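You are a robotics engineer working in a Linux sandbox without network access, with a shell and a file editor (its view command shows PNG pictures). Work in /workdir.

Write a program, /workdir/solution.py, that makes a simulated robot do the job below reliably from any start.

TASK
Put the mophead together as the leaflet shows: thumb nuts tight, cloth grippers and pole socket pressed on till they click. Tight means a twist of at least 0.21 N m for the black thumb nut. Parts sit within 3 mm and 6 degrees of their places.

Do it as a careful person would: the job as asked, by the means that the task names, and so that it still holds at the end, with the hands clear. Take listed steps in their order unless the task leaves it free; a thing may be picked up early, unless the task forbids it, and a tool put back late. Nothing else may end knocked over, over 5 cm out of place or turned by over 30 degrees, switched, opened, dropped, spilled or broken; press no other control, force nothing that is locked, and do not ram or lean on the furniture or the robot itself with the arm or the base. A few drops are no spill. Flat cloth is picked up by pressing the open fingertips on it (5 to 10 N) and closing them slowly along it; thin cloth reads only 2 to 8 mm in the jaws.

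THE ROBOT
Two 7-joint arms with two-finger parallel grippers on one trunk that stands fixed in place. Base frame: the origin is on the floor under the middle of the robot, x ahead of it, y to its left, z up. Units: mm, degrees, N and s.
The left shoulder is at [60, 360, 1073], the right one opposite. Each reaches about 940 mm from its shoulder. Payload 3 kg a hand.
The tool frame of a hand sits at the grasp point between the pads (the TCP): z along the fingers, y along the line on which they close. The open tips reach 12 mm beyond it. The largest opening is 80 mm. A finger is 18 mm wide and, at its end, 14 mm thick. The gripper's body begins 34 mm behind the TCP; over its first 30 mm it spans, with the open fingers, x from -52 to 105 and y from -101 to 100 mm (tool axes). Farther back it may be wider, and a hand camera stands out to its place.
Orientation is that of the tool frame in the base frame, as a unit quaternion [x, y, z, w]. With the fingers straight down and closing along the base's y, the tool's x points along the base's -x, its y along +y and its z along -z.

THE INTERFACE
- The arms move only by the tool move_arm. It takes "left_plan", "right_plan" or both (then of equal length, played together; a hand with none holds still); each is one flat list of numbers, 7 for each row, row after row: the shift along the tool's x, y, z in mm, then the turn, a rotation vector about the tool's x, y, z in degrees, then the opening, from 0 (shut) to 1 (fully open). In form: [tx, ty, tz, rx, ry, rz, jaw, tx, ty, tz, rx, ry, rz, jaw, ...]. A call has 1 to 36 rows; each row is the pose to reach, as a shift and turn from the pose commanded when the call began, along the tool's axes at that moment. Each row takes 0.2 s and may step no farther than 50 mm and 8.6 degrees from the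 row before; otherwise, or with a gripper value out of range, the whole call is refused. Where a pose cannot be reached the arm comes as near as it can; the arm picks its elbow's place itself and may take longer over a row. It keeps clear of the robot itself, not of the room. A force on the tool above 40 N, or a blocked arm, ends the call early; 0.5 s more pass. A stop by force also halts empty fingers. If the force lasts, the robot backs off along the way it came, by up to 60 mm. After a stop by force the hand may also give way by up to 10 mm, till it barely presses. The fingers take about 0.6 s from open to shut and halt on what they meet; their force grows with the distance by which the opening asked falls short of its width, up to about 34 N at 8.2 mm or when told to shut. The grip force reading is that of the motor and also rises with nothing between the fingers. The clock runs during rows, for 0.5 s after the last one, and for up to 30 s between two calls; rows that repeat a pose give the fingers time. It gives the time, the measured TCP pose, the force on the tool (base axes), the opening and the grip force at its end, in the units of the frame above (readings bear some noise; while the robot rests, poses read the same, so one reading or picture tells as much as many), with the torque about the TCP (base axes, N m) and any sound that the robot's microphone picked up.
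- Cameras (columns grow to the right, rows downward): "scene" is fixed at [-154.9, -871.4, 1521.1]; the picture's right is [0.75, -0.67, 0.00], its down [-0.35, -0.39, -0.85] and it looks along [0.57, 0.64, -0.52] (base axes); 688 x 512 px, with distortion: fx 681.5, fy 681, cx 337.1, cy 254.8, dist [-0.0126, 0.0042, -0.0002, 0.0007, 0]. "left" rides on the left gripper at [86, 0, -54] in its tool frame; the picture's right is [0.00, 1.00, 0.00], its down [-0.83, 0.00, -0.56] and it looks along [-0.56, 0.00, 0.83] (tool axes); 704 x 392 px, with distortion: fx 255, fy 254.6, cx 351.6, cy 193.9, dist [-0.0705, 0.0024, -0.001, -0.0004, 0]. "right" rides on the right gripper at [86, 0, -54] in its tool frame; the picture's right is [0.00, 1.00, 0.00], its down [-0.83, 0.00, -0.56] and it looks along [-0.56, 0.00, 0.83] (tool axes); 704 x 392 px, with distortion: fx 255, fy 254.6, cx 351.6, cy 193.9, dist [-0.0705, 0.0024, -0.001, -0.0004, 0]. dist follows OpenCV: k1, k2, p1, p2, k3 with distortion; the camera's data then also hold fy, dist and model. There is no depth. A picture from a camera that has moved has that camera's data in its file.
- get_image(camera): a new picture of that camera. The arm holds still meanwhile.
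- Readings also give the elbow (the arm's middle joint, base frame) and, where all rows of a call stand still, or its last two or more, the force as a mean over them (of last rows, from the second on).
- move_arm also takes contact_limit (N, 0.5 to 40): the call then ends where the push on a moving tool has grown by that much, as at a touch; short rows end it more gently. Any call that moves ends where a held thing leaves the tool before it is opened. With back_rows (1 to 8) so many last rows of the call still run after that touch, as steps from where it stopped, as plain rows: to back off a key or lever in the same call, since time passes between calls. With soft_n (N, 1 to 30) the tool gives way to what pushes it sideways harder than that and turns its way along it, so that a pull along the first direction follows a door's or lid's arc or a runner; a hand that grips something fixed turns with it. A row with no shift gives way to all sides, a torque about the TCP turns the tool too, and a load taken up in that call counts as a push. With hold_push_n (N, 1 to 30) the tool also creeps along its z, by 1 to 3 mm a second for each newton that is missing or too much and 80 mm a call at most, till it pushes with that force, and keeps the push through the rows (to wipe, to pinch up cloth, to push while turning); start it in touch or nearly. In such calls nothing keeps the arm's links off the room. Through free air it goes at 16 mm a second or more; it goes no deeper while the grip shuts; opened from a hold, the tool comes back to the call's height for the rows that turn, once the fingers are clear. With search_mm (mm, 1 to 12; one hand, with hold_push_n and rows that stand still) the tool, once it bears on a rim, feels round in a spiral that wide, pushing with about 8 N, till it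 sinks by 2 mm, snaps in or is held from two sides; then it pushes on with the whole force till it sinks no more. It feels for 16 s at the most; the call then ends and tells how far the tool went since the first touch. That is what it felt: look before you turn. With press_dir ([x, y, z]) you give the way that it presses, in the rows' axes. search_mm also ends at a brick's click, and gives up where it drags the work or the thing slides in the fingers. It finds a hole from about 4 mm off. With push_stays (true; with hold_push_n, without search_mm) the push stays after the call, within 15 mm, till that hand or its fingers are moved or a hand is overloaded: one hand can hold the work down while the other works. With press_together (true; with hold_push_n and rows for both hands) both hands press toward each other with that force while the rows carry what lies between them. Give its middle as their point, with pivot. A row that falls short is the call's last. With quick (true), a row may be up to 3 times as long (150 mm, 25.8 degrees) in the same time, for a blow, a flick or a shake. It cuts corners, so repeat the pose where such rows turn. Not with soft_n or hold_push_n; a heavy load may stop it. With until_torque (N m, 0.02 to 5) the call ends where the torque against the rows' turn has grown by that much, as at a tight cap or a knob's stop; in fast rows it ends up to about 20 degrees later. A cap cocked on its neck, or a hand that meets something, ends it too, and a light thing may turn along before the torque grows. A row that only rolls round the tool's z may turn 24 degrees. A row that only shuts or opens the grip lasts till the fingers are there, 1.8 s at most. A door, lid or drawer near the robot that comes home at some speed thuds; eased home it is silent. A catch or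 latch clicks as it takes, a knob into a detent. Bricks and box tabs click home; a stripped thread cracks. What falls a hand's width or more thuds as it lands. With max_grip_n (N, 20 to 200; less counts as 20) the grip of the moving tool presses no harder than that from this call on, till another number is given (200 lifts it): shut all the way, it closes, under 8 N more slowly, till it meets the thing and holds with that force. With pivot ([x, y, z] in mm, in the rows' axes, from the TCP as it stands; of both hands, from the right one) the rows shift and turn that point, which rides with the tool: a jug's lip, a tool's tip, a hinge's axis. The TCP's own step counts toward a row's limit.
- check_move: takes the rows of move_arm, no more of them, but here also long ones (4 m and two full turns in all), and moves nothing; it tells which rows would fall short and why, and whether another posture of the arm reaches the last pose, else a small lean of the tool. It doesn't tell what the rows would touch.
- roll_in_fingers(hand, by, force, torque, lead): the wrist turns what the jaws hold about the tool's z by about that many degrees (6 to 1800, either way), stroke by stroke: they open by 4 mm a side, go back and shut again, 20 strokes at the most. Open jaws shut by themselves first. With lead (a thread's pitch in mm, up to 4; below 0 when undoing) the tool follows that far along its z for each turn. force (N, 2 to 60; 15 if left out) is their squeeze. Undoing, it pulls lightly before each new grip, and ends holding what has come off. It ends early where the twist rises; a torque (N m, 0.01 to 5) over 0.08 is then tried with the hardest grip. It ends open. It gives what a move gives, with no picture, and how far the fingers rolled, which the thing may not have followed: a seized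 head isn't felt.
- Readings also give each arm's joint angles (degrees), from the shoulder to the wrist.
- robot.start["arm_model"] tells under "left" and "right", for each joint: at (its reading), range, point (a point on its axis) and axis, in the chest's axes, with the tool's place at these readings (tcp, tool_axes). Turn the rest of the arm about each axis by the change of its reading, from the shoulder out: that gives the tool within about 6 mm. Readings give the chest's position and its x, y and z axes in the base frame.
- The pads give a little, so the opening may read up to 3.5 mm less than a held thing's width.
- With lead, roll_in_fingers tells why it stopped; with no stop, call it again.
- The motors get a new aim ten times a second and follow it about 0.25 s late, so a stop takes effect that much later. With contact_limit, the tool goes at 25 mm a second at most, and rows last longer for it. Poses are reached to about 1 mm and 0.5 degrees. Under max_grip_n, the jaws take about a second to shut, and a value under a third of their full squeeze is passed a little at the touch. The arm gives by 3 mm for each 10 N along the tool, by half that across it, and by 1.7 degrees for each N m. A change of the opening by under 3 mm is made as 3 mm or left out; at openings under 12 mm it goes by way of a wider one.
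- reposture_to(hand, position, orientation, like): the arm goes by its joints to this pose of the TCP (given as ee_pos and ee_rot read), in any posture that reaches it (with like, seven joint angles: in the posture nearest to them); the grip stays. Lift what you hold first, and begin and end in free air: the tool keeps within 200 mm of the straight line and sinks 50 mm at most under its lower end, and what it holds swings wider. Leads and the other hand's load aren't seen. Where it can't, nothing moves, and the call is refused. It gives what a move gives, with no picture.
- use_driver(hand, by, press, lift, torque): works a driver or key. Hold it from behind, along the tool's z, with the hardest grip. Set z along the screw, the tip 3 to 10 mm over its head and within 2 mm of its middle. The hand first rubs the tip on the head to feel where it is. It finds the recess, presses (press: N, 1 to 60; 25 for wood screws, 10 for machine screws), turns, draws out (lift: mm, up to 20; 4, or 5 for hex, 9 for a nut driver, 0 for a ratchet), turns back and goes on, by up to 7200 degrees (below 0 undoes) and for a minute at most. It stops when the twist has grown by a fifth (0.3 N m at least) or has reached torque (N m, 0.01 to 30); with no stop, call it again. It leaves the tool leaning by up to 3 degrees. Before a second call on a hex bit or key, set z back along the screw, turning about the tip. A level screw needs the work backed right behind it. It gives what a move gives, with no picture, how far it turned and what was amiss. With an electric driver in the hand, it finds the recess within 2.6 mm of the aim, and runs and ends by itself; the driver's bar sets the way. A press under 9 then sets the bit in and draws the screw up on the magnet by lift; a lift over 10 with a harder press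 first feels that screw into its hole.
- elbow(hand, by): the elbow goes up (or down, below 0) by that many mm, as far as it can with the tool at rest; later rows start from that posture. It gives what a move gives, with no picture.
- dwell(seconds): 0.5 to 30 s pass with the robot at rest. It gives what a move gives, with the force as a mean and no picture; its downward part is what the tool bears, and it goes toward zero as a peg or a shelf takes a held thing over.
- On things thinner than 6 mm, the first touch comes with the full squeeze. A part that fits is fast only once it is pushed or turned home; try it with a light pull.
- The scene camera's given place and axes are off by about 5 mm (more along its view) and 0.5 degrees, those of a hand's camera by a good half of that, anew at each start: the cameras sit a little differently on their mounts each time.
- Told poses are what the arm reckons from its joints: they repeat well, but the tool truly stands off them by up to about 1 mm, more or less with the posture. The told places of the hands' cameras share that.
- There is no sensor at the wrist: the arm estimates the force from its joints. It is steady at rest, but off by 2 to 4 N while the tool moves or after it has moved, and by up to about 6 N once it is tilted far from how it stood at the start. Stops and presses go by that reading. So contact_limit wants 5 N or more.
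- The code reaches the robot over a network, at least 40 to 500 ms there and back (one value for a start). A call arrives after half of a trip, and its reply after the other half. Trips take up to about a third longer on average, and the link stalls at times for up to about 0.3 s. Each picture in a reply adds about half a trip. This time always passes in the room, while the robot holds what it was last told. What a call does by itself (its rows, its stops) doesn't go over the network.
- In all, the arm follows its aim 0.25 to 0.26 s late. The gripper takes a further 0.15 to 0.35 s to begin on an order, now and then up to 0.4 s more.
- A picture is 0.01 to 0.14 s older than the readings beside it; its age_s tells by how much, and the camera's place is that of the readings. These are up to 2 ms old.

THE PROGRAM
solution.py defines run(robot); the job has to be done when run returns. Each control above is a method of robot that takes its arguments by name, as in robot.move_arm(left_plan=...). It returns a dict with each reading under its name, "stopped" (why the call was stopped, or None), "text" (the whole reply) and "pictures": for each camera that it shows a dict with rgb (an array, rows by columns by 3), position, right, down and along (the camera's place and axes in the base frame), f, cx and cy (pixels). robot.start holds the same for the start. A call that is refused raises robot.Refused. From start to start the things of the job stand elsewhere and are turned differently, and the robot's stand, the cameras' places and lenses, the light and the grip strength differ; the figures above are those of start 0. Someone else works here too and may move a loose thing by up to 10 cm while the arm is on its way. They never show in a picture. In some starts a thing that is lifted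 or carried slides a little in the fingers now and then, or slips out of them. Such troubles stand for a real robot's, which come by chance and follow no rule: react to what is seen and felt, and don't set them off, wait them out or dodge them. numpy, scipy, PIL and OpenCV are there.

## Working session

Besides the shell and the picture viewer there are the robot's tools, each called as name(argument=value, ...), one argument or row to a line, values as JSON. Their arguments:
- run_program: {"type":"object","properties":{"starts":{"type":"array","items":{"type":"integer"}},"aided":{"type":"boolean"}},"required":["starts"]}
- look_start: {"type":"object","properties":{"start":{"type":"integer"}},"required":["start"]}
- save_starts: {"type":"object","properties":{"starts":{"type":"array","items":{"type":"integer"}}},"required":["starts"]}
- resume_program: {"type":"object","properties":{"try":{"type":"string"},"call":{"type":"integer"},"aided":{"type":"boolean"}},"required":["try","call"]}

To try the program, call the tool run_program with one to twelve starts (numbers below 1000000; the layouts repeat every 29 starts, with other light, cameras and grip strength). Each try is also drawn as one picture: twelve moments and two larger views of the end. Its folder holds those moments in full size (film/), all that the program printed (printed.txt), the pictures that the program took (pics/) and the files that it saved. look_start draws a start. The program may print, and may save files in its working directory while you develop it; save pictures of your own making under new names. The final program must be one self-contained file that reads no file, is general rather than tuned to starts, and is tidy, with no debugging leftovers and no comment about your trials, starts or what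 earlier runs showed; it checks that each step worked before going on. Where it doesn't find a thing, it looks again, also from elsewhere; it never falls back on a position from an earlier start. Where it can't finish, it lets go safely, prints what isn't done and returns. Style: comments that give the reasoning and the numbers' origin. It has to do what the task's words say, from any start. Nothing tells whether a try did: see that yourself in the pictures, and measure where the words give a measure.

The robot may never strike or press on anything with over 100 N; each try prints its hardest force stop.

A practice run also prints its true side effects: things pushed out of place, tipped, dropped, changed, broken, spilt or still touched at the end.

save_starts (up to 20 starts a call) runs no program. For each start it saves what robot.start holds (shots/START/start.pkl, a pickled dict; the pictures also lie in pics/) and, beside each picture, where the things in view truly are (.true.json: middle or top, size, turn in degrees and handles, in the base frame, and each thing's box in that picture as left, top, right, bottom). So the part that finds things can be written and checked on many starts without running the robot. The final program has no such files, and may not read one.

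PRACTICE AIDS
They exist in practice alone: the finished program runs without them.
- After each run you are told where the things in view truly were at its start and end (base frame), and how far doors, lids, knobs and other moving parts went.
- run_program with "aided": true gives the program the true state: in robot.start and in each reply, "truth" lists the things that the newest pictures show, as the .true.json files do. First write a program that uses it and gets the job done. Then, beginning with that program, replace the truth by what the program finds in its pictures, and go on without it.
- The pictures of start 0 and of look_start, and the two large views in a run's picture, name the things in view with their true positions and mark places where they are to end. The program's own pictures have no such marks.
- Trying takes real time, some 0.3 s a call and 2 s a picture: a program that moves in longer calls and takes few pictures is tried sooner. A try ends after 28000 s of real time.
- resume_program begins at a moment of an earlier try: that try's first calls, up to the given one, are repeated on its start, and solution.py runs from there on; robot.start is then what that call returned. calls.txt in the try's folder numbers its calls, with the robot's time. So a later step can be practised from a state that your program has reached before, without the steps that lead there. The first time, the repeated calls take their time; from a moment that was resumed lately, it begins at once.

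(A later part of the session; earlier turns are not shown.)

View /workdir/pics/a.png

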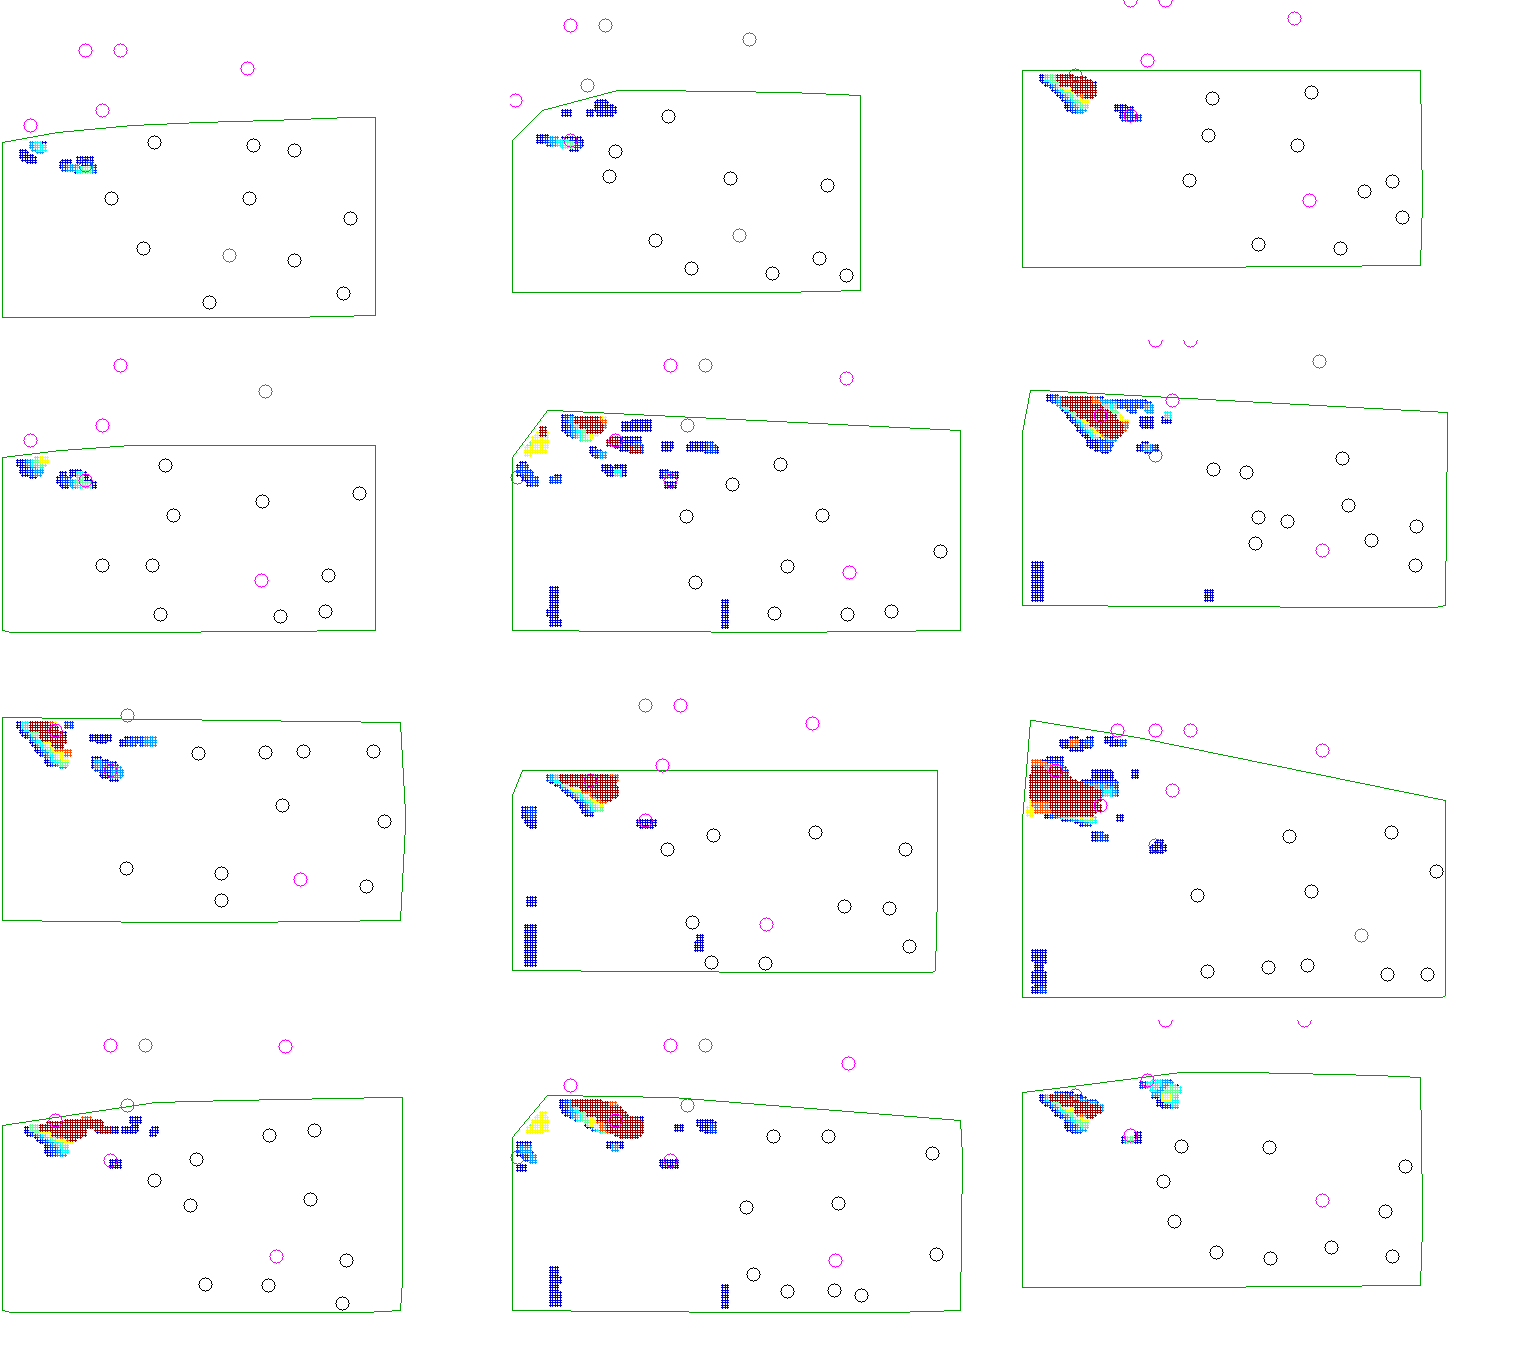

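```bash
cd /workdir && ls -la . src dev && cat src/a_geometry.py
```

```text
.:
total 40
drwxr-xr-x  8 agent agent 4096 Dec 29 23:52 .
drwxr-xr-x 22 root  root  4096 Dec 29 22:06 ..
drwxr-xr-x  2 agent agent 4096 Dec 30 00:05 dev
drwxr-xr-x  2 agent agent 4096 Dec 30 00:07 pics
drwxr-xr-x 27 agent agent 4096 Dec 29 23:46 runs
drwxr-xr-x 31 agent agent 4096 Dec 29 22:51 shots
-rw-r--r--  1 agent agent 4865 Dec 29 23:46 solution.py
drwxr-xr-x  2 agent agent 4096 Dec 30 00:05 src
drwxr-xr-x  3 agent agent 4096 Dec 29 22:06 start0

dev:
total 68
drwxr-xr-x 2 agent agent 4096 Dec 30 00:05 .
drwxr-xr-x 8 agent agent 4096 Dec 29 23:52 ..
-rw-r--r-- 1 agent agent 1595 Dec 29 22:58 cam.py
-rw-r--r-- 1 agent agent  232 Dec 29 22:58 corr0r.npy
-rw-r--r-- 1 agent agent 1121 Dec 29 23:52 d1.py
-rw-r--r-- 1 agent agent 2953 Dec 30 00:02 d2.py
-rw-r--r-- 1 agent agent  556 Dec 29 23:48 data.py
-rw-r--r-- 1 agent agent  840 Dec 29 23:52 dims.py
-rw-r--r-- 1 agent agent 2910 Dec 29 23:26 lib0.py
-rw-r--r-- 1 agent agent 1917 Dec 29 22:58 m1.py
-rw-r--r-- 1 agent agent  834 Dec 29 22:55 mont.py
-rw-r--r-- 1 agent agent 2624 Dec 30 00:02 t.py
-rw-r--r-- 1 agent agent  651 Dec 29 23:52 t1.py
-rw-r--r-- 1 agent agent  833 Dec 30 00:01 t2.py
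-rw-r--r-- 1 agent agent  809 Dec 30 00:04 t3.py
-rw-r--r-- 1 agent agent 1890 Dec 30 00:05 t4.py
-rw-r--r-- 1 agent agent  259 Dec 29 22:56 truth.py

src:
total 44
drwxr-xr-x 2 agent agent  4096 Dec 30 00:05 .
drwxr-xr-x 8 agent agent  4096 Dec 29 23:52 ..
-rw-r--r-- 1 agent agent  9098 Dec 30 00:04 a_geometry.py
-rw-r--r-- 1 agent agent 10835 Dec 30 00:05 b_vision.py
-rw-r--r-- 1 agent agent  9825 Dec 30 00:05 c_find.py
import itertools

import cv2
import numpy as np
from scipy.spatial import ConvexHull
from scipy.spatial.transform import Rotation

BENCH = 740.0  # height of the bench top
UP = np.array([0.0, 0.0, 1.0])
HANDS = ("left", "right")
SIDE = {"left": 1, "right": -1}  # the sign of y on a hand's own side
OTHER = {"left": "right", "right": "left"}


# ---------------------------------------------------------------------------
# Poses: 4 x 4 matrices in mm, angles in degrees
# ---------------------------------------------------------------------------

def spin(vector):
    """The rotation matrix of a rotation vector."""
    return Rotation.from_rotvec(np.array(vector, float), degrees=True).as_matrix()


def spin_of(matrix):
    """The rotation vector of a rotation matrix."""
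    return Rotation.from_matrix(matrix).as_rotvec(degrees=True)


def pose(position=(0, 0, 0), rotation=np.eye(3)):
    matrix = np.eye(4)
    matrix[:3, :3], matrix[:3, 3] = rotation, position
    return matrix


def place(matrix, points):
    """Points given in a pose's own axes, as seen from outside."""
    return np.asarray(points, float) @ matrix[:3, :3].T + matrix[:3, 3]


def shifted(matrix, by):
    return pose(matrix[:3, 3] + by, matrix[:3, :3])


def heading(vector):
    return np.degrees(np.arctan2(vector[1], vector[0]))


def wrap(angle, period=360.0):
    return (angle + period / 2) % period - period / 2


def angle_between(a, b):
    return np.degrees(np.arctan2(np.linalg.norm(np.cross(a, b)), a @ b))


def gap(a, b):
    """The level distance between two points."""
    return float(np.hypot(a[0] - b[0], a[1] - b[1]))


# ---------------------------------------------------------------------------
# Shapes: each thing is a few convex solids. The same shapes tell what a
# picture ought to show and how near the hand comes to a thing.
# ---------------------------------------------------------------------------

# Colours of faces that look up, as (brightness, blueness): see View. The bench is (1, 0) in full light
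# and darker near things. Blueness does not change in a shadow, so it carries most edges.
BENCH_COLOUR = (0.8, 0.0)
BLUE, DEEP_BLUE, BORE = (0.52, 1.1), (0.2, 0.55), (0.12, 0.45)
WHITE, BLACK, SHADE = (1.1, 0.3), (0.25, 0.1), (0.13, 0.1)
YELLOW, DEEP_YELLOW, BRASS = (0.72, -1.85), (0.3, -0.5), (0.45, -0.9)
UNKNOWN = (np.nan, np.nan)  # hides what lies behind it and gives no edges itself


class Solid:
    """The convex hull of some points, with its faces and edges."""

    def __init__(self, points, colour):
        self.points, self.colour = np.array(points, float), np.array(colour)
        hull = ConvexHull(self.points)
        self.planes, face = np.unique(hull.equations.round(5) + 0.0, axis=0, return_inverse=True)
        face = face.ravel()
        edges = np.array([(*np.delete(corners, k), face[i], face[j])
                          for i, (corners, others) in enumerate(zip(hull.simplices, hull.neighbors))
                          for k, j in enumerate(others) if j > i and face[i] != face[j]])
        self.ends, self.sides = self.points[edges[:, :2]], edges[:, 2:]
        normals = self.planes[self.sides, :3]
        self.sharp = np.sum(normals[:, 0] * normals[:, 1], axis=1) < 0.5  # folds by over 60 degrees
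        self.middle = (self.points.min(axis=0) + self.points.max(axis=0)) / 2
        self.radius = np.linalg.norm(self.points - self.middle, axis=1).max()

    def hit(self, eye, rays):
        """The unit rays from eye that meet the solid: their numbers, lengths and the faces' normals."""
        to = self.middle - eye
        near = np.flatnonzero(to @ to - np.maximum(rays @ to, 0) ** 2 < self.radius ** 2)
        slope = rays[near] @ self.planes[:, :3].T + 1e-12
        length = -(self.planes[:, :3] @ eye + self.planes[:, 3]) / slope
        enters = np.where(slope < 0, length, -np.inf)
        first = enters.max(axis=1)
        met = (first > 0) & (first < np.where(slope > 0, length, np.inf).min(axis=1))
        return near[met], first[met], self.planes[enters[met].argmax(axis=1), :3]

    def seen_edges(self, eye, spacing):
        """Points and directions along the outline and the sharp folds that face the eye."""
        facing = (self.planes[:, :3] @ eye + self.planes[:, 3] > 0)[self.sides]
        ends = self.ends[(facing[:, 0] != facing[:, 1]) | (facing[:, 0] & self.sharp)]
        along = ends[:, 1] - ends[:, 0]
        length = np.linalg.norm(along, axis=1)
        run = np.cumsum(length)
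        at = np.arange(spacing / 2, length.sum(), spacing)
        edge = np.searchsorted(run, at)
        way = along[edge] / length[edge, None]
        return ends[edge, 1] - way * (run[edge] - at)[:, None], way

    def distance(self, points):
        """How far points lie outside (a little too short near corners, which errs on the safe side)."""
        return (points @ self.planes[:, :3].T + self.planes[:, 3]).max(axis=-1)


def slab(half_x, half_y, corner, low, high, colour, at=(0, 0), bevel=(0, 0)):
    """An upright block with rounded corners; bevel takes its lower and upper rim off."""
    layers = [(low, bevel[0]), (low + bevel[0], 0), (high - bevel[1], 0), (high, bevel[1])]
    points = []
    for z, inset in dict.fromkeys(layers):
        for angle in np.radians(np.arange(7.5, 360, 15) if corner else np.arange(45, 360, 90)):
            c, s = np.cos(angle), np.sin(angle)
            points.append((at[0] + np.sign(c) * (half_x - corner) + (corner - inset) * c,
                           at[1] + np.sign(s) * (half_y - corner) + (corner - inset) * s, z))
    return Solid(points, colour)


def drum(radius, low, high, colour, at=(0, 0), bevel=(0, 0)):
    return slab(radius, radius, radius, low, high, colour, at, bevel)


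def mouth(radius, z, colour, at=(0, 0), layer=1):
    """A hole or a mark, as a thin coloured disc on a face."""
    return drum(radius, z - 0.03 * layer, z + 0.03 * layer, colour, at)


def box(x, y, z, colour=UNKNOWN):
    return Solid(list(itertools.product(x, y, z)), colour)


# The parts, measured in close pictures. Each has its origin in its middle and z up as it is mounted,
# except the frame, whose origin lies on the bench. x is the long way of frame, plate and the post's pins.
HOLES = [(u, v) for u in (-103, 103) for v in (-26, 26)]
STUDS = [(-48, 0), (48, 0)]
SHAPES = {
    "frame": [slab(133, 48, 10, 0, 6, SHADE), slab(135.4, 50.3, 13, 6, 14.7, BLUE, bevel=(1.5, 0.8)),
              slab(63.8, 21, 0, 14.7, 28.5, BLUE),
              slab(13.55, 13.55, 0, 28, 28.53, DEEP_BLUE), slab(25.6, 5.5, 0, 28, 28.56, DEEP_BLUE),
              *[mouth(10.8, 14.7, SHADE, at) for at in HOLES],
              *[drum(3, 28.5, 48, UNKNOWN, at) for at in STUDS]],
    "cloth gripper": [drum(14.7, -1.7, 7.7, WHITE, bevel=(1.2, 0)), drum(10, -8, -1.7, WHITE)],
    "post": [slab(12.7, 12.7, 1.4, -28, -15, BLACK, bevel=(0.8, 0.8)), drum(8.8, -15, 28, BLACK, bevel=(0, 2.3)),
             Solid(drum(4.8, -24, 24, BLACK).points[:, ::-1] - (0, 0, 20.5), BLACK)],
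    "plate": [slab(64.1, 21, 3.7, -4, 4, WHITE, bevel=(0.7, 0.7)),
              *[mouth(radius, z, (0.4, 0), at) for z in (-4, 4)
                for radius, at in [(9.6, (0, 0)), (3.4, STUDS[0]), (3.4, STUDS[1])]]],
    "nut": [drum(14.2, -6, 6, BLACK, bevel=(0.8, 1)),
            *[mouth(5.1, z, BRASS) for z in (-6, 6)], *[mouth(2.9, z, SHADE, layer=2) for z in (-6, 6)]],
    "ring": [drum(14.9, -6, 6, YELLOW, bevel=(0.5, 0.5)), *[mouth(9.6, z, DEEP_YELLOW) for z in (-6, 6)]],
    "socket": [drum(14, -35, 35, BLUE, bevel=(0.5, 0.5)), mouth(9.1, -35, BORE), mouth(10.7, 35, BORE)],
}

# The gripper's body, the bracket behind it and the camera on its stalk, in the tool's axes: the
# maker's outer measures, with the undersides (34, 45 and 49 mm behind the TCP) found by touch.
PALM = [box((-32, 32), (-101, 101), (-100, -34)), box((-52, -30), (-35, 35), (-110, -45))]
CAMERA_BODY = [box((62, 106), (-20, 20), (-90, -48)), box((30, 64), (-12, 12), (-110, -62))]


def fingers(opening):
    """Two pads with the links that lead outward and back from them."""
    solids = []
    for side in (-1, 1):
        y = side * (opening / 2 + np.array([-0.5, 14.5, 6, 14, 30]))
        solids.append(box((-9.5, 9.5), y[:2], (-10, 12.3)))
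        solids.append(Solid([(x, *yz) for x in (-10.5, 10.5) for yz in
                             [(y[2], -8), (y[1], -4), (y[4], -22), (y[4], -36), (y[3], -36)]], UNKNOWN))
    return solids


class Thing:
    """A shape at a pose."""

    def __init__(self, kind, at, solids=None):
        self.kind, self.at = kind, at
        self.solids = SHAPES[kind] if solids is None else solids

    @property
    def middle(self):
        return self.at[:3, 3]

    @property
    def axis(self):
        return self.at[:3, 2]

    @property
    def yaw(self):
        return heading(self.at[:3, 0])

    def corners(self):
        return place(self.at, np.concatenate([solid.points for solid in self.solids]))

    def distance(self, points):
        own = place(np.linalg.inv(self.at), points)
        return np.min([solid.distance(own) for solid in self.solids], axis=0)
```

```bash
cd /workdir && cat src/b_vision.py
```

```text
# ---------------------------------------------------------------------------
# Seeing: a shape is drawn into a picture and its pose is fitted to the edges there
# ---------------------------------------------------------------------------

def told_pose(picture):
    """A camera's pose as the robot tells it; its axes are the picture's right, down and along."""
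    axes = np.array([picture["right"], picture["down"], picture["along"]], float).T
    return pose(picture["position"], Rotation.from_matrix(axes).as_matrix())


class Camera:
    """A hand's camera: where it is said to sit on the tool, and how far it truly sits off that."""

    def __init__(self, picture, tool):
        self.seat = np.linalg.inv(tool) @ told_pose(picture)
        self.error = np.eye(4)


class View:
    """One picture of a hand's camera, with its colours taken relative to the bench's."""

    def __init__(self, picture, camera, opening, held=()):
        self.camera, self.told = camera, told_pose(picture)
        self.tool = self.told @ np.linalg.inv(camera.seat)
        self.hand = Thing("hand", self.tool, PALM[:1] + fingers(opening))
        self.lens = np.array([[picture["f"], 0, picture["cx"]],
                              [0, picture.get("fy", picture["f"]), picture["cy"]], [0, 0, 1]], float)
        self.dist = np.array(picture.get("dist", np.zeros(5)), float)
        rgb = cv2.GaussianBlur(np.asarray(picture["rgb"], np.float32), (0, 0), 0.8)  # against the grain
        self.size = np.array(rgb.shape[1::-1])
        rgb /= self.bench_colour(rgb, [Thing(kind, self.tool @ at) for kind, at in held])
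        self.image = np.dstack([rgb.mean(axis=2), 2.5 * (rgb[..., 2] - rgb[..., 0])])

    @property
    def at(self):
        return self.told @ self.camera.error

    @property
    def eye(self):
        return self.at[:3, 3]

    def bench_colour(self, rgb, held):
        """The bench is the largest bright area in front of the robot; the exposure follows the view."""
        pixels = np.mgrid[4:self.size[0]:8, 4:self.size[1]:8].reshape(2, -1).T
        rays = self.rays(pixels)
        spots = self.onto(rays, BENCH)
        free = self.draw(rays, held)[1] < 0
        ahead = free & (rays[:, 2] < 0) & (np.abs(spots[:, 0] - 520) < 220) & (np.abs(spots[:, 1] - 50) < 330)
        chosen = pixels[ahead if ahead.sum() > 150 else free]
        colours = rgb[chosen[:, 1], chosen[:, 0]]
        light = colours[:, :2].sum(axis=1)
        return np.median(colours[light > 0.75 * np.percentile(light, 85)], axis=0)

    def project(self, points, at=None):
        """The pixels of points; those behind the camera or far out of its field land off the picture."""
        q = place(np.linalg.inv(self.at if at is None else at), points)
        depth = np.maximum(q[..., 2], np.hypot(q[..., 0], q[..., 1]) / 2.2 + 1e-6)
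        x, y = q[..., 0] / depth, q[..., 1] / depth
        k1, k2, p1, p2, k3 = self.dist
        r = x * x + y * y
        scale = 1 + r * (k1 + r * (k2 + r * k3))
        bent = np.stack([x * scale + 2 * p1 * x * y + p2 * (r + 2 * x * x),
                         y * scale + 2 * p2 * x * y + p1 * (r + 2 * y * y)], axis=-1)
        return bent * np.diag(self.lens)[:2] + self.lens[:2, 2]

    def rays(self, pixels):
        flat = cv2.undistortPointsIter(np.array(pixels, float).reshape(-1, 1, 2), self.lens, self.dist,
                                       None, None, (cv2.TERM_CRITERIA_COUNT, 20, 0)).reshape(-1, 2)
        rays = np.c_[flat, np.ones(len(flat))] @ self.at[:3, :3].T
        return rays / np.linalg.norm(rays, axis=1, keepdims=True)

    def onto(self, rays, height):
        """Where rays meet a level plane."""
        return self.eye + rays * ((height - self.eye[2]) / np.minimum(rays[:, 2:], -1e-3))

    def inside(self, pixels, margin=3):
        return np.all((pixels >= margin) & (pixels <= self.size - 1 - margin), axis=-1)

    def read(self, pixels):
        """The colours at pixels, which may lie between whole ones."""
        image, at = self.image, np.clip(pixels, 0, self.size - 1.001)
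        x, y = at[..., 0].astype(int), at[..., 1].astype(int)
        a, b = at[..., :1] - x[..., None], at[..., 1:] - y[..., None]
        return ((image[y, x] * (1 - a) + image[y, x + 1] * a) * (1 - b)
                + (image[y + 1, x] * (1 - a) + image[y + 1, x + 1] * a) * b)

    def draw(self, rays, things, bare=False):
        """The colour that each ray ought to show, and the number of the solid it meets (-1: the bench)."""
        colours, solid_met = np.tile(BENCH_COLOUR, (len(rays), 1)), np.full(len(rays), -1)
        nearest, number = np.full(len(rays), np.inf), 0
        for thing in things if bare else [*things, self.hand]:
            eye, own_rays = place(np.linalg.inv(thing.at), self.eye), rays @ thing.at[:3, :3]
            for solid in thing.solids:
                met, length, normals = solid.hit(eye, own_rays)
                front = length < nearest[met]
                met = met[front]
                light = 0.65 + 0.35 * np.clip(normals[front] @ thing.at[2, :3], 0, 1)  # lit from above
                colours[met], solid_met[met], nearest[met] = light[:, None] * solid.colour, number, length[front]
                number += 1
        return colours, solid_met


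class Edges:
    """The edges that a thing ought to show in a view, each with the step in colour across it."""

    def __init__(self, view, thing, others, bare=False):
        eye = place(np.linalg.inv(thing.at), view.eye)
        spacing = 2.5 * np.linalg.norm(eye) / view.lens[0, 0]  # a point every 2.5 px
        pieces = [solid.seen_edges(eye, spacing) for solid in thing.solids]
        owner = np.concatenate([np.full(len(piece[0]), i) for i, piece in enumerate(pieces)])
        points, ways = (np.concatenate(column) for column in zip(*pieces))
        pixels = view.project(place(thing.at, points))
        along = view.project(place(thing.at, points + 0.1 * ways)) - pixels
        across = along[:, ::-1] * (1, -1) / (np.linalg.norm(along, axis=1, keepdims=True) + 1e-9)
        # Two pixels to either side: nearer edges than that run together in the blur.
        colours, solid = view.draw(view.rays(np.r_[pixels - 2 * across, pixels + 2 * across]), [thing, *others], bare)
        before, after = np.split(colours, 2)
        step = np.nan_to_num(after - before)
        contrast = np.linalg.norm(step, axis=1)
        keep = (solid.reshape(2, -1) == owner).any(axis=0) & (contrast > 0.25) & (view.inside(pixels, 5) | bare)
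        self.view, self.points, self.pixels, self.across = view, points[keep], pixels[keep], across[keep]
        self.owner = owner[keep]
        self.step = step[keep] / contrast[keep, None] ** 2
        self.trust = np.minimum(contrast[keep] / 0.7, 1)

    def strength(self, pixels, pick=slice(None)):
        """How much of its expected step each edge shows at pixels (one row of them to an edge)."""
        across = self.across[pick, None]
        change = self.view.read(pixels + across) - self.view.read(pixels - across)
        return np.sum(change * self.step[pick, None], axis=-1) / 0.5  # 2 px hold half of a blurred step

    def best_shift(self, radius):
        """The shift in the picture, within so many pixels, at which most edges are met; and their share."""
        pick = slice(None, None, len(self.points) // 90 + 1)
        shifts = np.mgrid[-radius:radius + 0.1:1.5, -radius:radius + 0.1:1.5].reshape(2, -1).T
        met = np.clip(self.strength(self.pixels[pick, None] + shifts, pick), -0.3, 0.6).mean(axis=0) / 0.6
        return shifts[met.argmax()], met.max()

    def match(self, reach, shift=0.0):
        """Looks across each edge for its step: the pixels where it lies, and a weight (0: not found)."""
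        offsets = np.arange(-reach - 0.5, reach + 0.6, 0.5)
        start = self.pixels + shift
        profile = self.strength(start[:, None] + offsets[:, None] * self.across[:, None])
        left, middle, right = profile[:, :-2], profile[:, 1:-1], profile[:, 2:]
        peak = (middle >= left) & (middle > right) & (middle > 0.25)
        merit = np.where(peak, np.minimum(middle, 1) * (1 - 0.5 * (offsets[1:-1] / reach) ** 2), 0)
        best = np.arange(len(start)), merit.argmax(axis=1)
        bend = np.minimum(left[best] - 2 * middle[best] + right[best], -1e-6)
        offset = offsets[1:-1][best[1]] + np.clip(0.25 * (left[best] - right[best]) / bend, -0.25, 0.25)
        weight = np.where(peak[best], np.minimum(middle[best], 1) * self.trust, 0)
        return start + offset[:, None] * self.across, weight


def fit(views, thing, others, play, axes=np.eye(3), search=0, calibrate=False):
    """Moves a thing to where its edges are seen. Gives the share of its edges found, and their number.

    play is how far the thing may lie from its present pose: mm along and degrees about the given axes.
    With calibrate, the mounting error of the views' camera is found too (a few mm, under half a degree).
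    """
    camera, start, start_error = views[0].camera, thing.at, views[0].camera.error
    spread = np.r_[play, [3, 3, 5, 0.3, 0.3, 0.3] if calibrate else np.zeros(6)]
    free = np.flatnonzero(spread)

    def poses(units):
        change = np.zeros(12)
        change[free] = units * spread[free]
        return (pose(start[:3, 3] + axes @ change[:3], spin(axes @ change[3:6]) @ start[:3, :3]),
                start_error @ pose(change[6:9], spin(change[9:])))

    def misses(units):
        at, error = poses(units)
        return np.concatenate([np.sum((e.view.project(place(at, e.points), e.view.told @ error) - pixels)
                                      * e.across, axis=1) for e, (pixels, _) in zip(edges, found)])

    units = np.zeros(len(free))
    for stage, reach in enumerate((4, 3, 2, 1.5)):
        edges = [e for e in (Edges(view, thing, others) for view in views) if len(e.points) >= 8]
        if not edges:
            return 0.0, 0
        found = [e.match(reach, e.best_shift(search)[0] if search and stage == 0 else 0.0) for e in edges]
        weight = np.concatenate([w for _, w in found])
        for turn in range(4):
            miss = misses(units)
            slopes = np.array([misses(units + 1e-3 * unit) - miss for unit in np.eye(len(free))]) / 1e-3
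            # Edges are good to about 0.3 px, but neighbours err alike, so each counts as 1 px.
            firm = weight if stage == turn == 0 else weight / (1 + (miss * 3 / reach) ** 2)
            if len(free):
                units = units - np.linalg.solve((slopes * firm) @ slopes.T + np.eye(len(free)),
                                                (slopes * firm) @ miss + units)
        thing.at, camera.error = poses(units)
    trust = np.concatenate([e.trust for e in edges])
    return float(trust[(weight > 0) & (np.abs(misses(units)) < 1.2)].sum() / trust.sum()), len(trust)
```

```bash
cd /workdir && cat src/c_find.py
```

```text
# ---------------------------------------------------------------------------
# Finding: the parts, the leaflet and whatever else stands about
# ---------------------------------------------------------------------------

UPRIGHT, LYING = np.eye(3), spin((0, 90, 0))
# How each kind lies on the bench: its turn, the height of its origin, and the yaws to try.
RESTS = {
    "frame": [(UPRIGHT, 0, range(0, 180, 5))],
    "cloth gripper": [(UPRIGHT, 8, [0])],
    "post": [(UPRIGHT, 28, range(0, 180, 15))],
    "plate": [(UPRIGHT, 16, range(0, 180, 6))],  # on its wooden rest, which is 12 mm high
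    "nut": [(UPRIGHT, 6, [0])],
    "ring": [(UPRIGHT, 6, [0])],
    "socket": [(LYING, 14, range(0, 180, 12))],
}
MAIN_COLOUR = {"frame": BLUE, "cloth gripper": WHITE, "post": BLACK, "plate": WHITE, "nut": BLACK,
               "ring": YELLOW, "socket": BLUE}
WORKSPACE = ((200, 880), (-460, 560))  # x and y of the bench that the two hands can reach


def likeness(colours, colour):
    """1 where colours are this colour in some light, falling to 0 at 0.3 from it."""
    colour = np.array(colour)
    light = np.clip(colours @ colour / (colour @ colour), 0.6, 1.25)
    return np.clip(1 - np.linalg.norm(colours - light[..., None] * colour, axis=-1) / 0.3, 0, 1)


def hidden(view, things):
    """A mask of the picture: what the hand and these things cover, with a rim of about 4 px."""
    grid = np.mgrid[0:view.size[1]:3, 0:view.size[0]:3][::-1]
    met = view.draw(view.rays(grid.reshape(2, -1).T + 1), things)[1].reshape(grid.shape[1:]) >= 0
    met = cv2.dilate(met.astype(np.uint8), np.ones((3, 3), np.uint8))
    return met.repeat(3, axis=0).repeat(3, axis=1)[:view.size[1], :view.size[0]] > 0


def look_up(view, image, points, outside=0):
    """An image's values where points appear in the view."""
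    pixels = view.project(points)
    x, y = np.moveaxis(np.clip(pixels.round().astype(int), 0, view.size - 1), -1, 0)
    return np.where(view.inside(pixels), image[y, x], outside)


def level_grid(area, step, height):
    x, y = np.meshgrid(np.arange(*area[0], step), np.arange(*area[1], step), indexing="ij")
    return np.dstack([x, y, np.full(x.shape, float(height))])


def blobs(view, kind, rest, mask, area):
    """Poses at which a patch of the kind's colour and outline stands out from what is around it."""
    turned, height, yaws = rest
    grid = level_grid(area, 2, BENCH + height + 10 * (kind == "frame"))
    seen = look_up(view, likeness(view.image, MAIN_COLOUR[kind]) * ~mask, grid).astype(np.float32)
    responses = []
    for yaw in yaws:
        outline = Thing(kind, pose(rotation=spin(UP * yaw) @ turned)).corners()[:, 1::-1] / 2
        half = int(np.abs(outline).max()) + 5
        inner = cv2.fillConvexPoly(np.zeros((2 * half + 1,) * 2, np.float32),
                                   cv2.convexHull((outline + half).round().astype(np.int32)), 1)
        rim = cv2.dilate(inner, np.ones((7, 7), np.uint8)) - inner
        responses.append(cv2.filter2D(seen, -1, inner / inner.sum() - rim / rim.sum()))
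    best, which = np.max(responses, axis=0), np.argmax(responses, axis=0)
    found = []
    while best.max() > 0.2 and len(found) < 8:
        cell = np.unravel_index(best.argmax(), best.shape)
        found.append(pose((*grid[cell][:2], BENCH + height), spin(UP * yaws[which[cell]]) @ turned))
        best[np.linalg.norm(grid - grid[cell], axis=2) < 1.5 * half + 8] = 0
    return found


def colour_share(view, thing, others):
    """The share of a thing's picture that has its main colour."""
    pixels = view.project(thing.corners())
    low, high = pixels.min(axis=0), pixels.max(axis=0)
    pixels = low + np.mgrid[0:1:24j, 0:1:24j].reshape(2, -1).T * (high - low)
    pixels = pixels[view.inside(pixels)]
    if not len(pixels):
        return 0.0
    main = [i for i, solid in enumerate(thing.solids) if tuple(solid.colour) == MAIN_COLOUR[thing.kind]]
    own = np.isin(view.draw(view.rays(pixels), [thing, *others])[1], main)
    return float(np.mean(likeness(view.read(pixels[own]), MAIN_COLOUR[thing.kind]) > 0.3)) if own.any() else 0.0


def star_depth(view, thing):
    """How much darker the middle of a cloth gripper's top is than its rim, where the star's rays end."""
    circle = np.array([(np.cos(a), np.sin(a), 0) for a in np.radians(np.arange(0, 360, 15))])
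    middle, rim = (view.read(view.project(place(thing.at, circle * r + UP * 8)))[:, 0] for r in (1, 9))
    return 1 - middle.mean() / np.percentile(rim, 75)


def level_play(thing, shift, yaw):
    """The play of a thing that rests on something level; a round one that stands has no yaw to find."""
    has_yaw = thing.kind in ("frame", "post", "plate") or abs(thing.axis[2]) < 0.9
    return [shift, shift, 0, 0, 0, yaw * has_yaw]


def find(view, kind, others, area=WORKSPACE, mask=None):
    """The things of a kind that a view shows within an area, the surest first, each with its score."""
    mask = hidden(view, others) if mask is None else mask
    found = []
    for rest in RESTS[kind]:
        for at in blobs(view, kind, rest, mask, area):
            scale = view.lens[0, 0] / np.linalg.norm(at[:3, 3] - view.eye)  # px to the mm
            # A standing post leans away in the picture, which hides its yaw from the blob search.
            tall = kind == "post"
            guesses = [Thing(kind, pose(at[:3, 3], spin(UP * yaw) @ rest[0])) for yaw in rest[2]] if tall \
                else [Thing(kind, at)]
            search = (22 if tall else 6) * scale
            edges = [Edges(view, guess, others) for guess in guesses]
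            thing = guesses[np.argmax([e.best_shift(search)[1] if len(e.points) > 15 else -1 for e in edges])]
            share, count = fit([view], thing, others, level_play(thing, 15, 10), search=search)
            whole = len(Edges(view, thing, [], bare=True).points)
            score = share * min(colour_share(view, thing, others) / 0.7, 1) * min(count / (0.7 * whole + 1), 1)
            if kind == "cloth gripper" and star_depth(view, thing) < 0.08:
                score = 0
            found.append((score, thing))
    return sorted(found, key=lambda item: -item[0])


LEAFLET_LEAN = 36.0  # from upright, measured in pictures


def leaflet_at(foot, yaw):
    """The leaflet as a wedge with no ends, whose sloping face rises from a point of its foot."""
    back = 265 * np.tan(np.radians(LEAFLET_LEAN))
    wedge = [(x, y, z) for y in (-330, 330) for x, z in ((0, 0), (back, 265), (back + 20, 0))]
    return Thing("leaflet", pose(foot, spin(UP * yaw)), [Solid(wedge, (1.0, 0.14))])


def find_leaflet(views, frame, things):
    """The leaflet stands behind the frame. Its print lines up in all views only on its true plane."""
    prints = []
    for view in views:
        light = view.image[..., 0]
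        detail = cv2.GaussianBlur(light, (0, 0), 1.5) - cv2.GaussianBlur(light, (0, 0), 6)
        prints.append(np.where(hidden(view, things), np.nan, detail))
    face = level_grid(((10, 120), (-170, 170)), 5, 0).reshape(-1, 3) @ spin((0, LEAFLET_LEAN - 90, 0)).T

    def agreement(x, yaw):
        points = place(pose((x, frame.middle[1], BENCH), spin(UP * yaw)), face)
        seen = np.array([look_up(view, image, points, np.nan) for view, image in zip(views, prints)])
        count, seen = np.isfinite(seen).sum(axis=0), np.nan_to_num(seen)
        power = np.sum(seen ** 2, axis=0)
        return np.sum(seen.sum(axis=0) ** 2 - power) / (np.sum(power * np.maximum(count - 1, 0)) + 1)

    x, yaw = max(itertools.product(frame.middle[0] + np.arange(60, 330, 4), range(-9, 10, 3)),
                 key=lambda guess: agreement(*guess))
    x, yaw = max(itertools.product(x + np.arange(-4, 5), yaw + np.arange(-3, 4)),
                 key=lambda guess: agreement(*guess))
    return leaflet_at((x, frame.middle[1], BENCH), yaw), agreement(x, yaw)


def bare_bench(view):
    """A mask of the picture: the bench itself, which is smooth, bright and of no hue, and the tape on it."""
    light, hue = np.moveaxis(cv2.GaussianBlur(view.image, (0, 0), 1.0), -1, 0)
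    slope = cv2.blur(np.hypot(*np.gradient(light)), (5, 5))
    bare = (light > 0.6) & (np.abs(hue) < 0.11) & (slope < 0.014)
    tape = (light > 0.55) & (likeness(view.image, YELLOW) > 0.5)
    tape = cv2.dilate(tape.astype(np.uint8), np.ones((13, 13), np.uint8)) > 0
    return cv2.erode((bare | tape).astype(np.uint8), np.ones((3, 3), np.uint8)) > 0


def find_clutter(views, things, leaflet):
    """Points that other things on the bench may fill: no view sees past them to bare bench or a part.

    Gives these points, and the corners of the bench as far as it was seen.
    """
    clear = [(bare_bench(view) | cv2.dilate(hidden(view, things).astype(np.uint8), np.ones((9, 9), np.uint8)) > 0)
             & ~hidden(view, []) for view in views]
    ground = level_grid(WORKSPACE, 5, BENCH)
    bare = np.any([look_up(view, bare_bench(view) & ~hidden(view, []), ground, False) for view in views], axis=0)
    bare &= leaflet.distance(ground + UP) > 0
    count, patch = cv2.connectedComponents(bare.astype(np.uint8))
    bench = cv2.convexHull(ground[patch == 1 + np.bincount(patch.ravel())[1:].argmax()][:, :2].astype(np.float32))
    filled = np.array([cv2.pointPolygonTest(bench, tuple(spot), True) > 8 for spot in ground[..., :2].reshape(-1, 2)])
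    filled = filled.reshape(bare.shape) & (leaflet.distance(ground + UP) > 12)
    points = []
    for height in (4, 18, 32, 46, 60, 80, 105, 130):
        layer = ground + UP * height
        filled &= ~np.any([look_up(view, mask, layer, False) for view, mask in zip(views, clear)], axis=0)
        filled = cv2.morphologyEx(filled.astype(np.uint8), cv2.MORPH_OPEN, np.ones((3, 3), np.uint8)) > 0
        points.append(layer[filled] + UP * 8)  # up to the next layer, about
    return np.concatenate(points), bench
```

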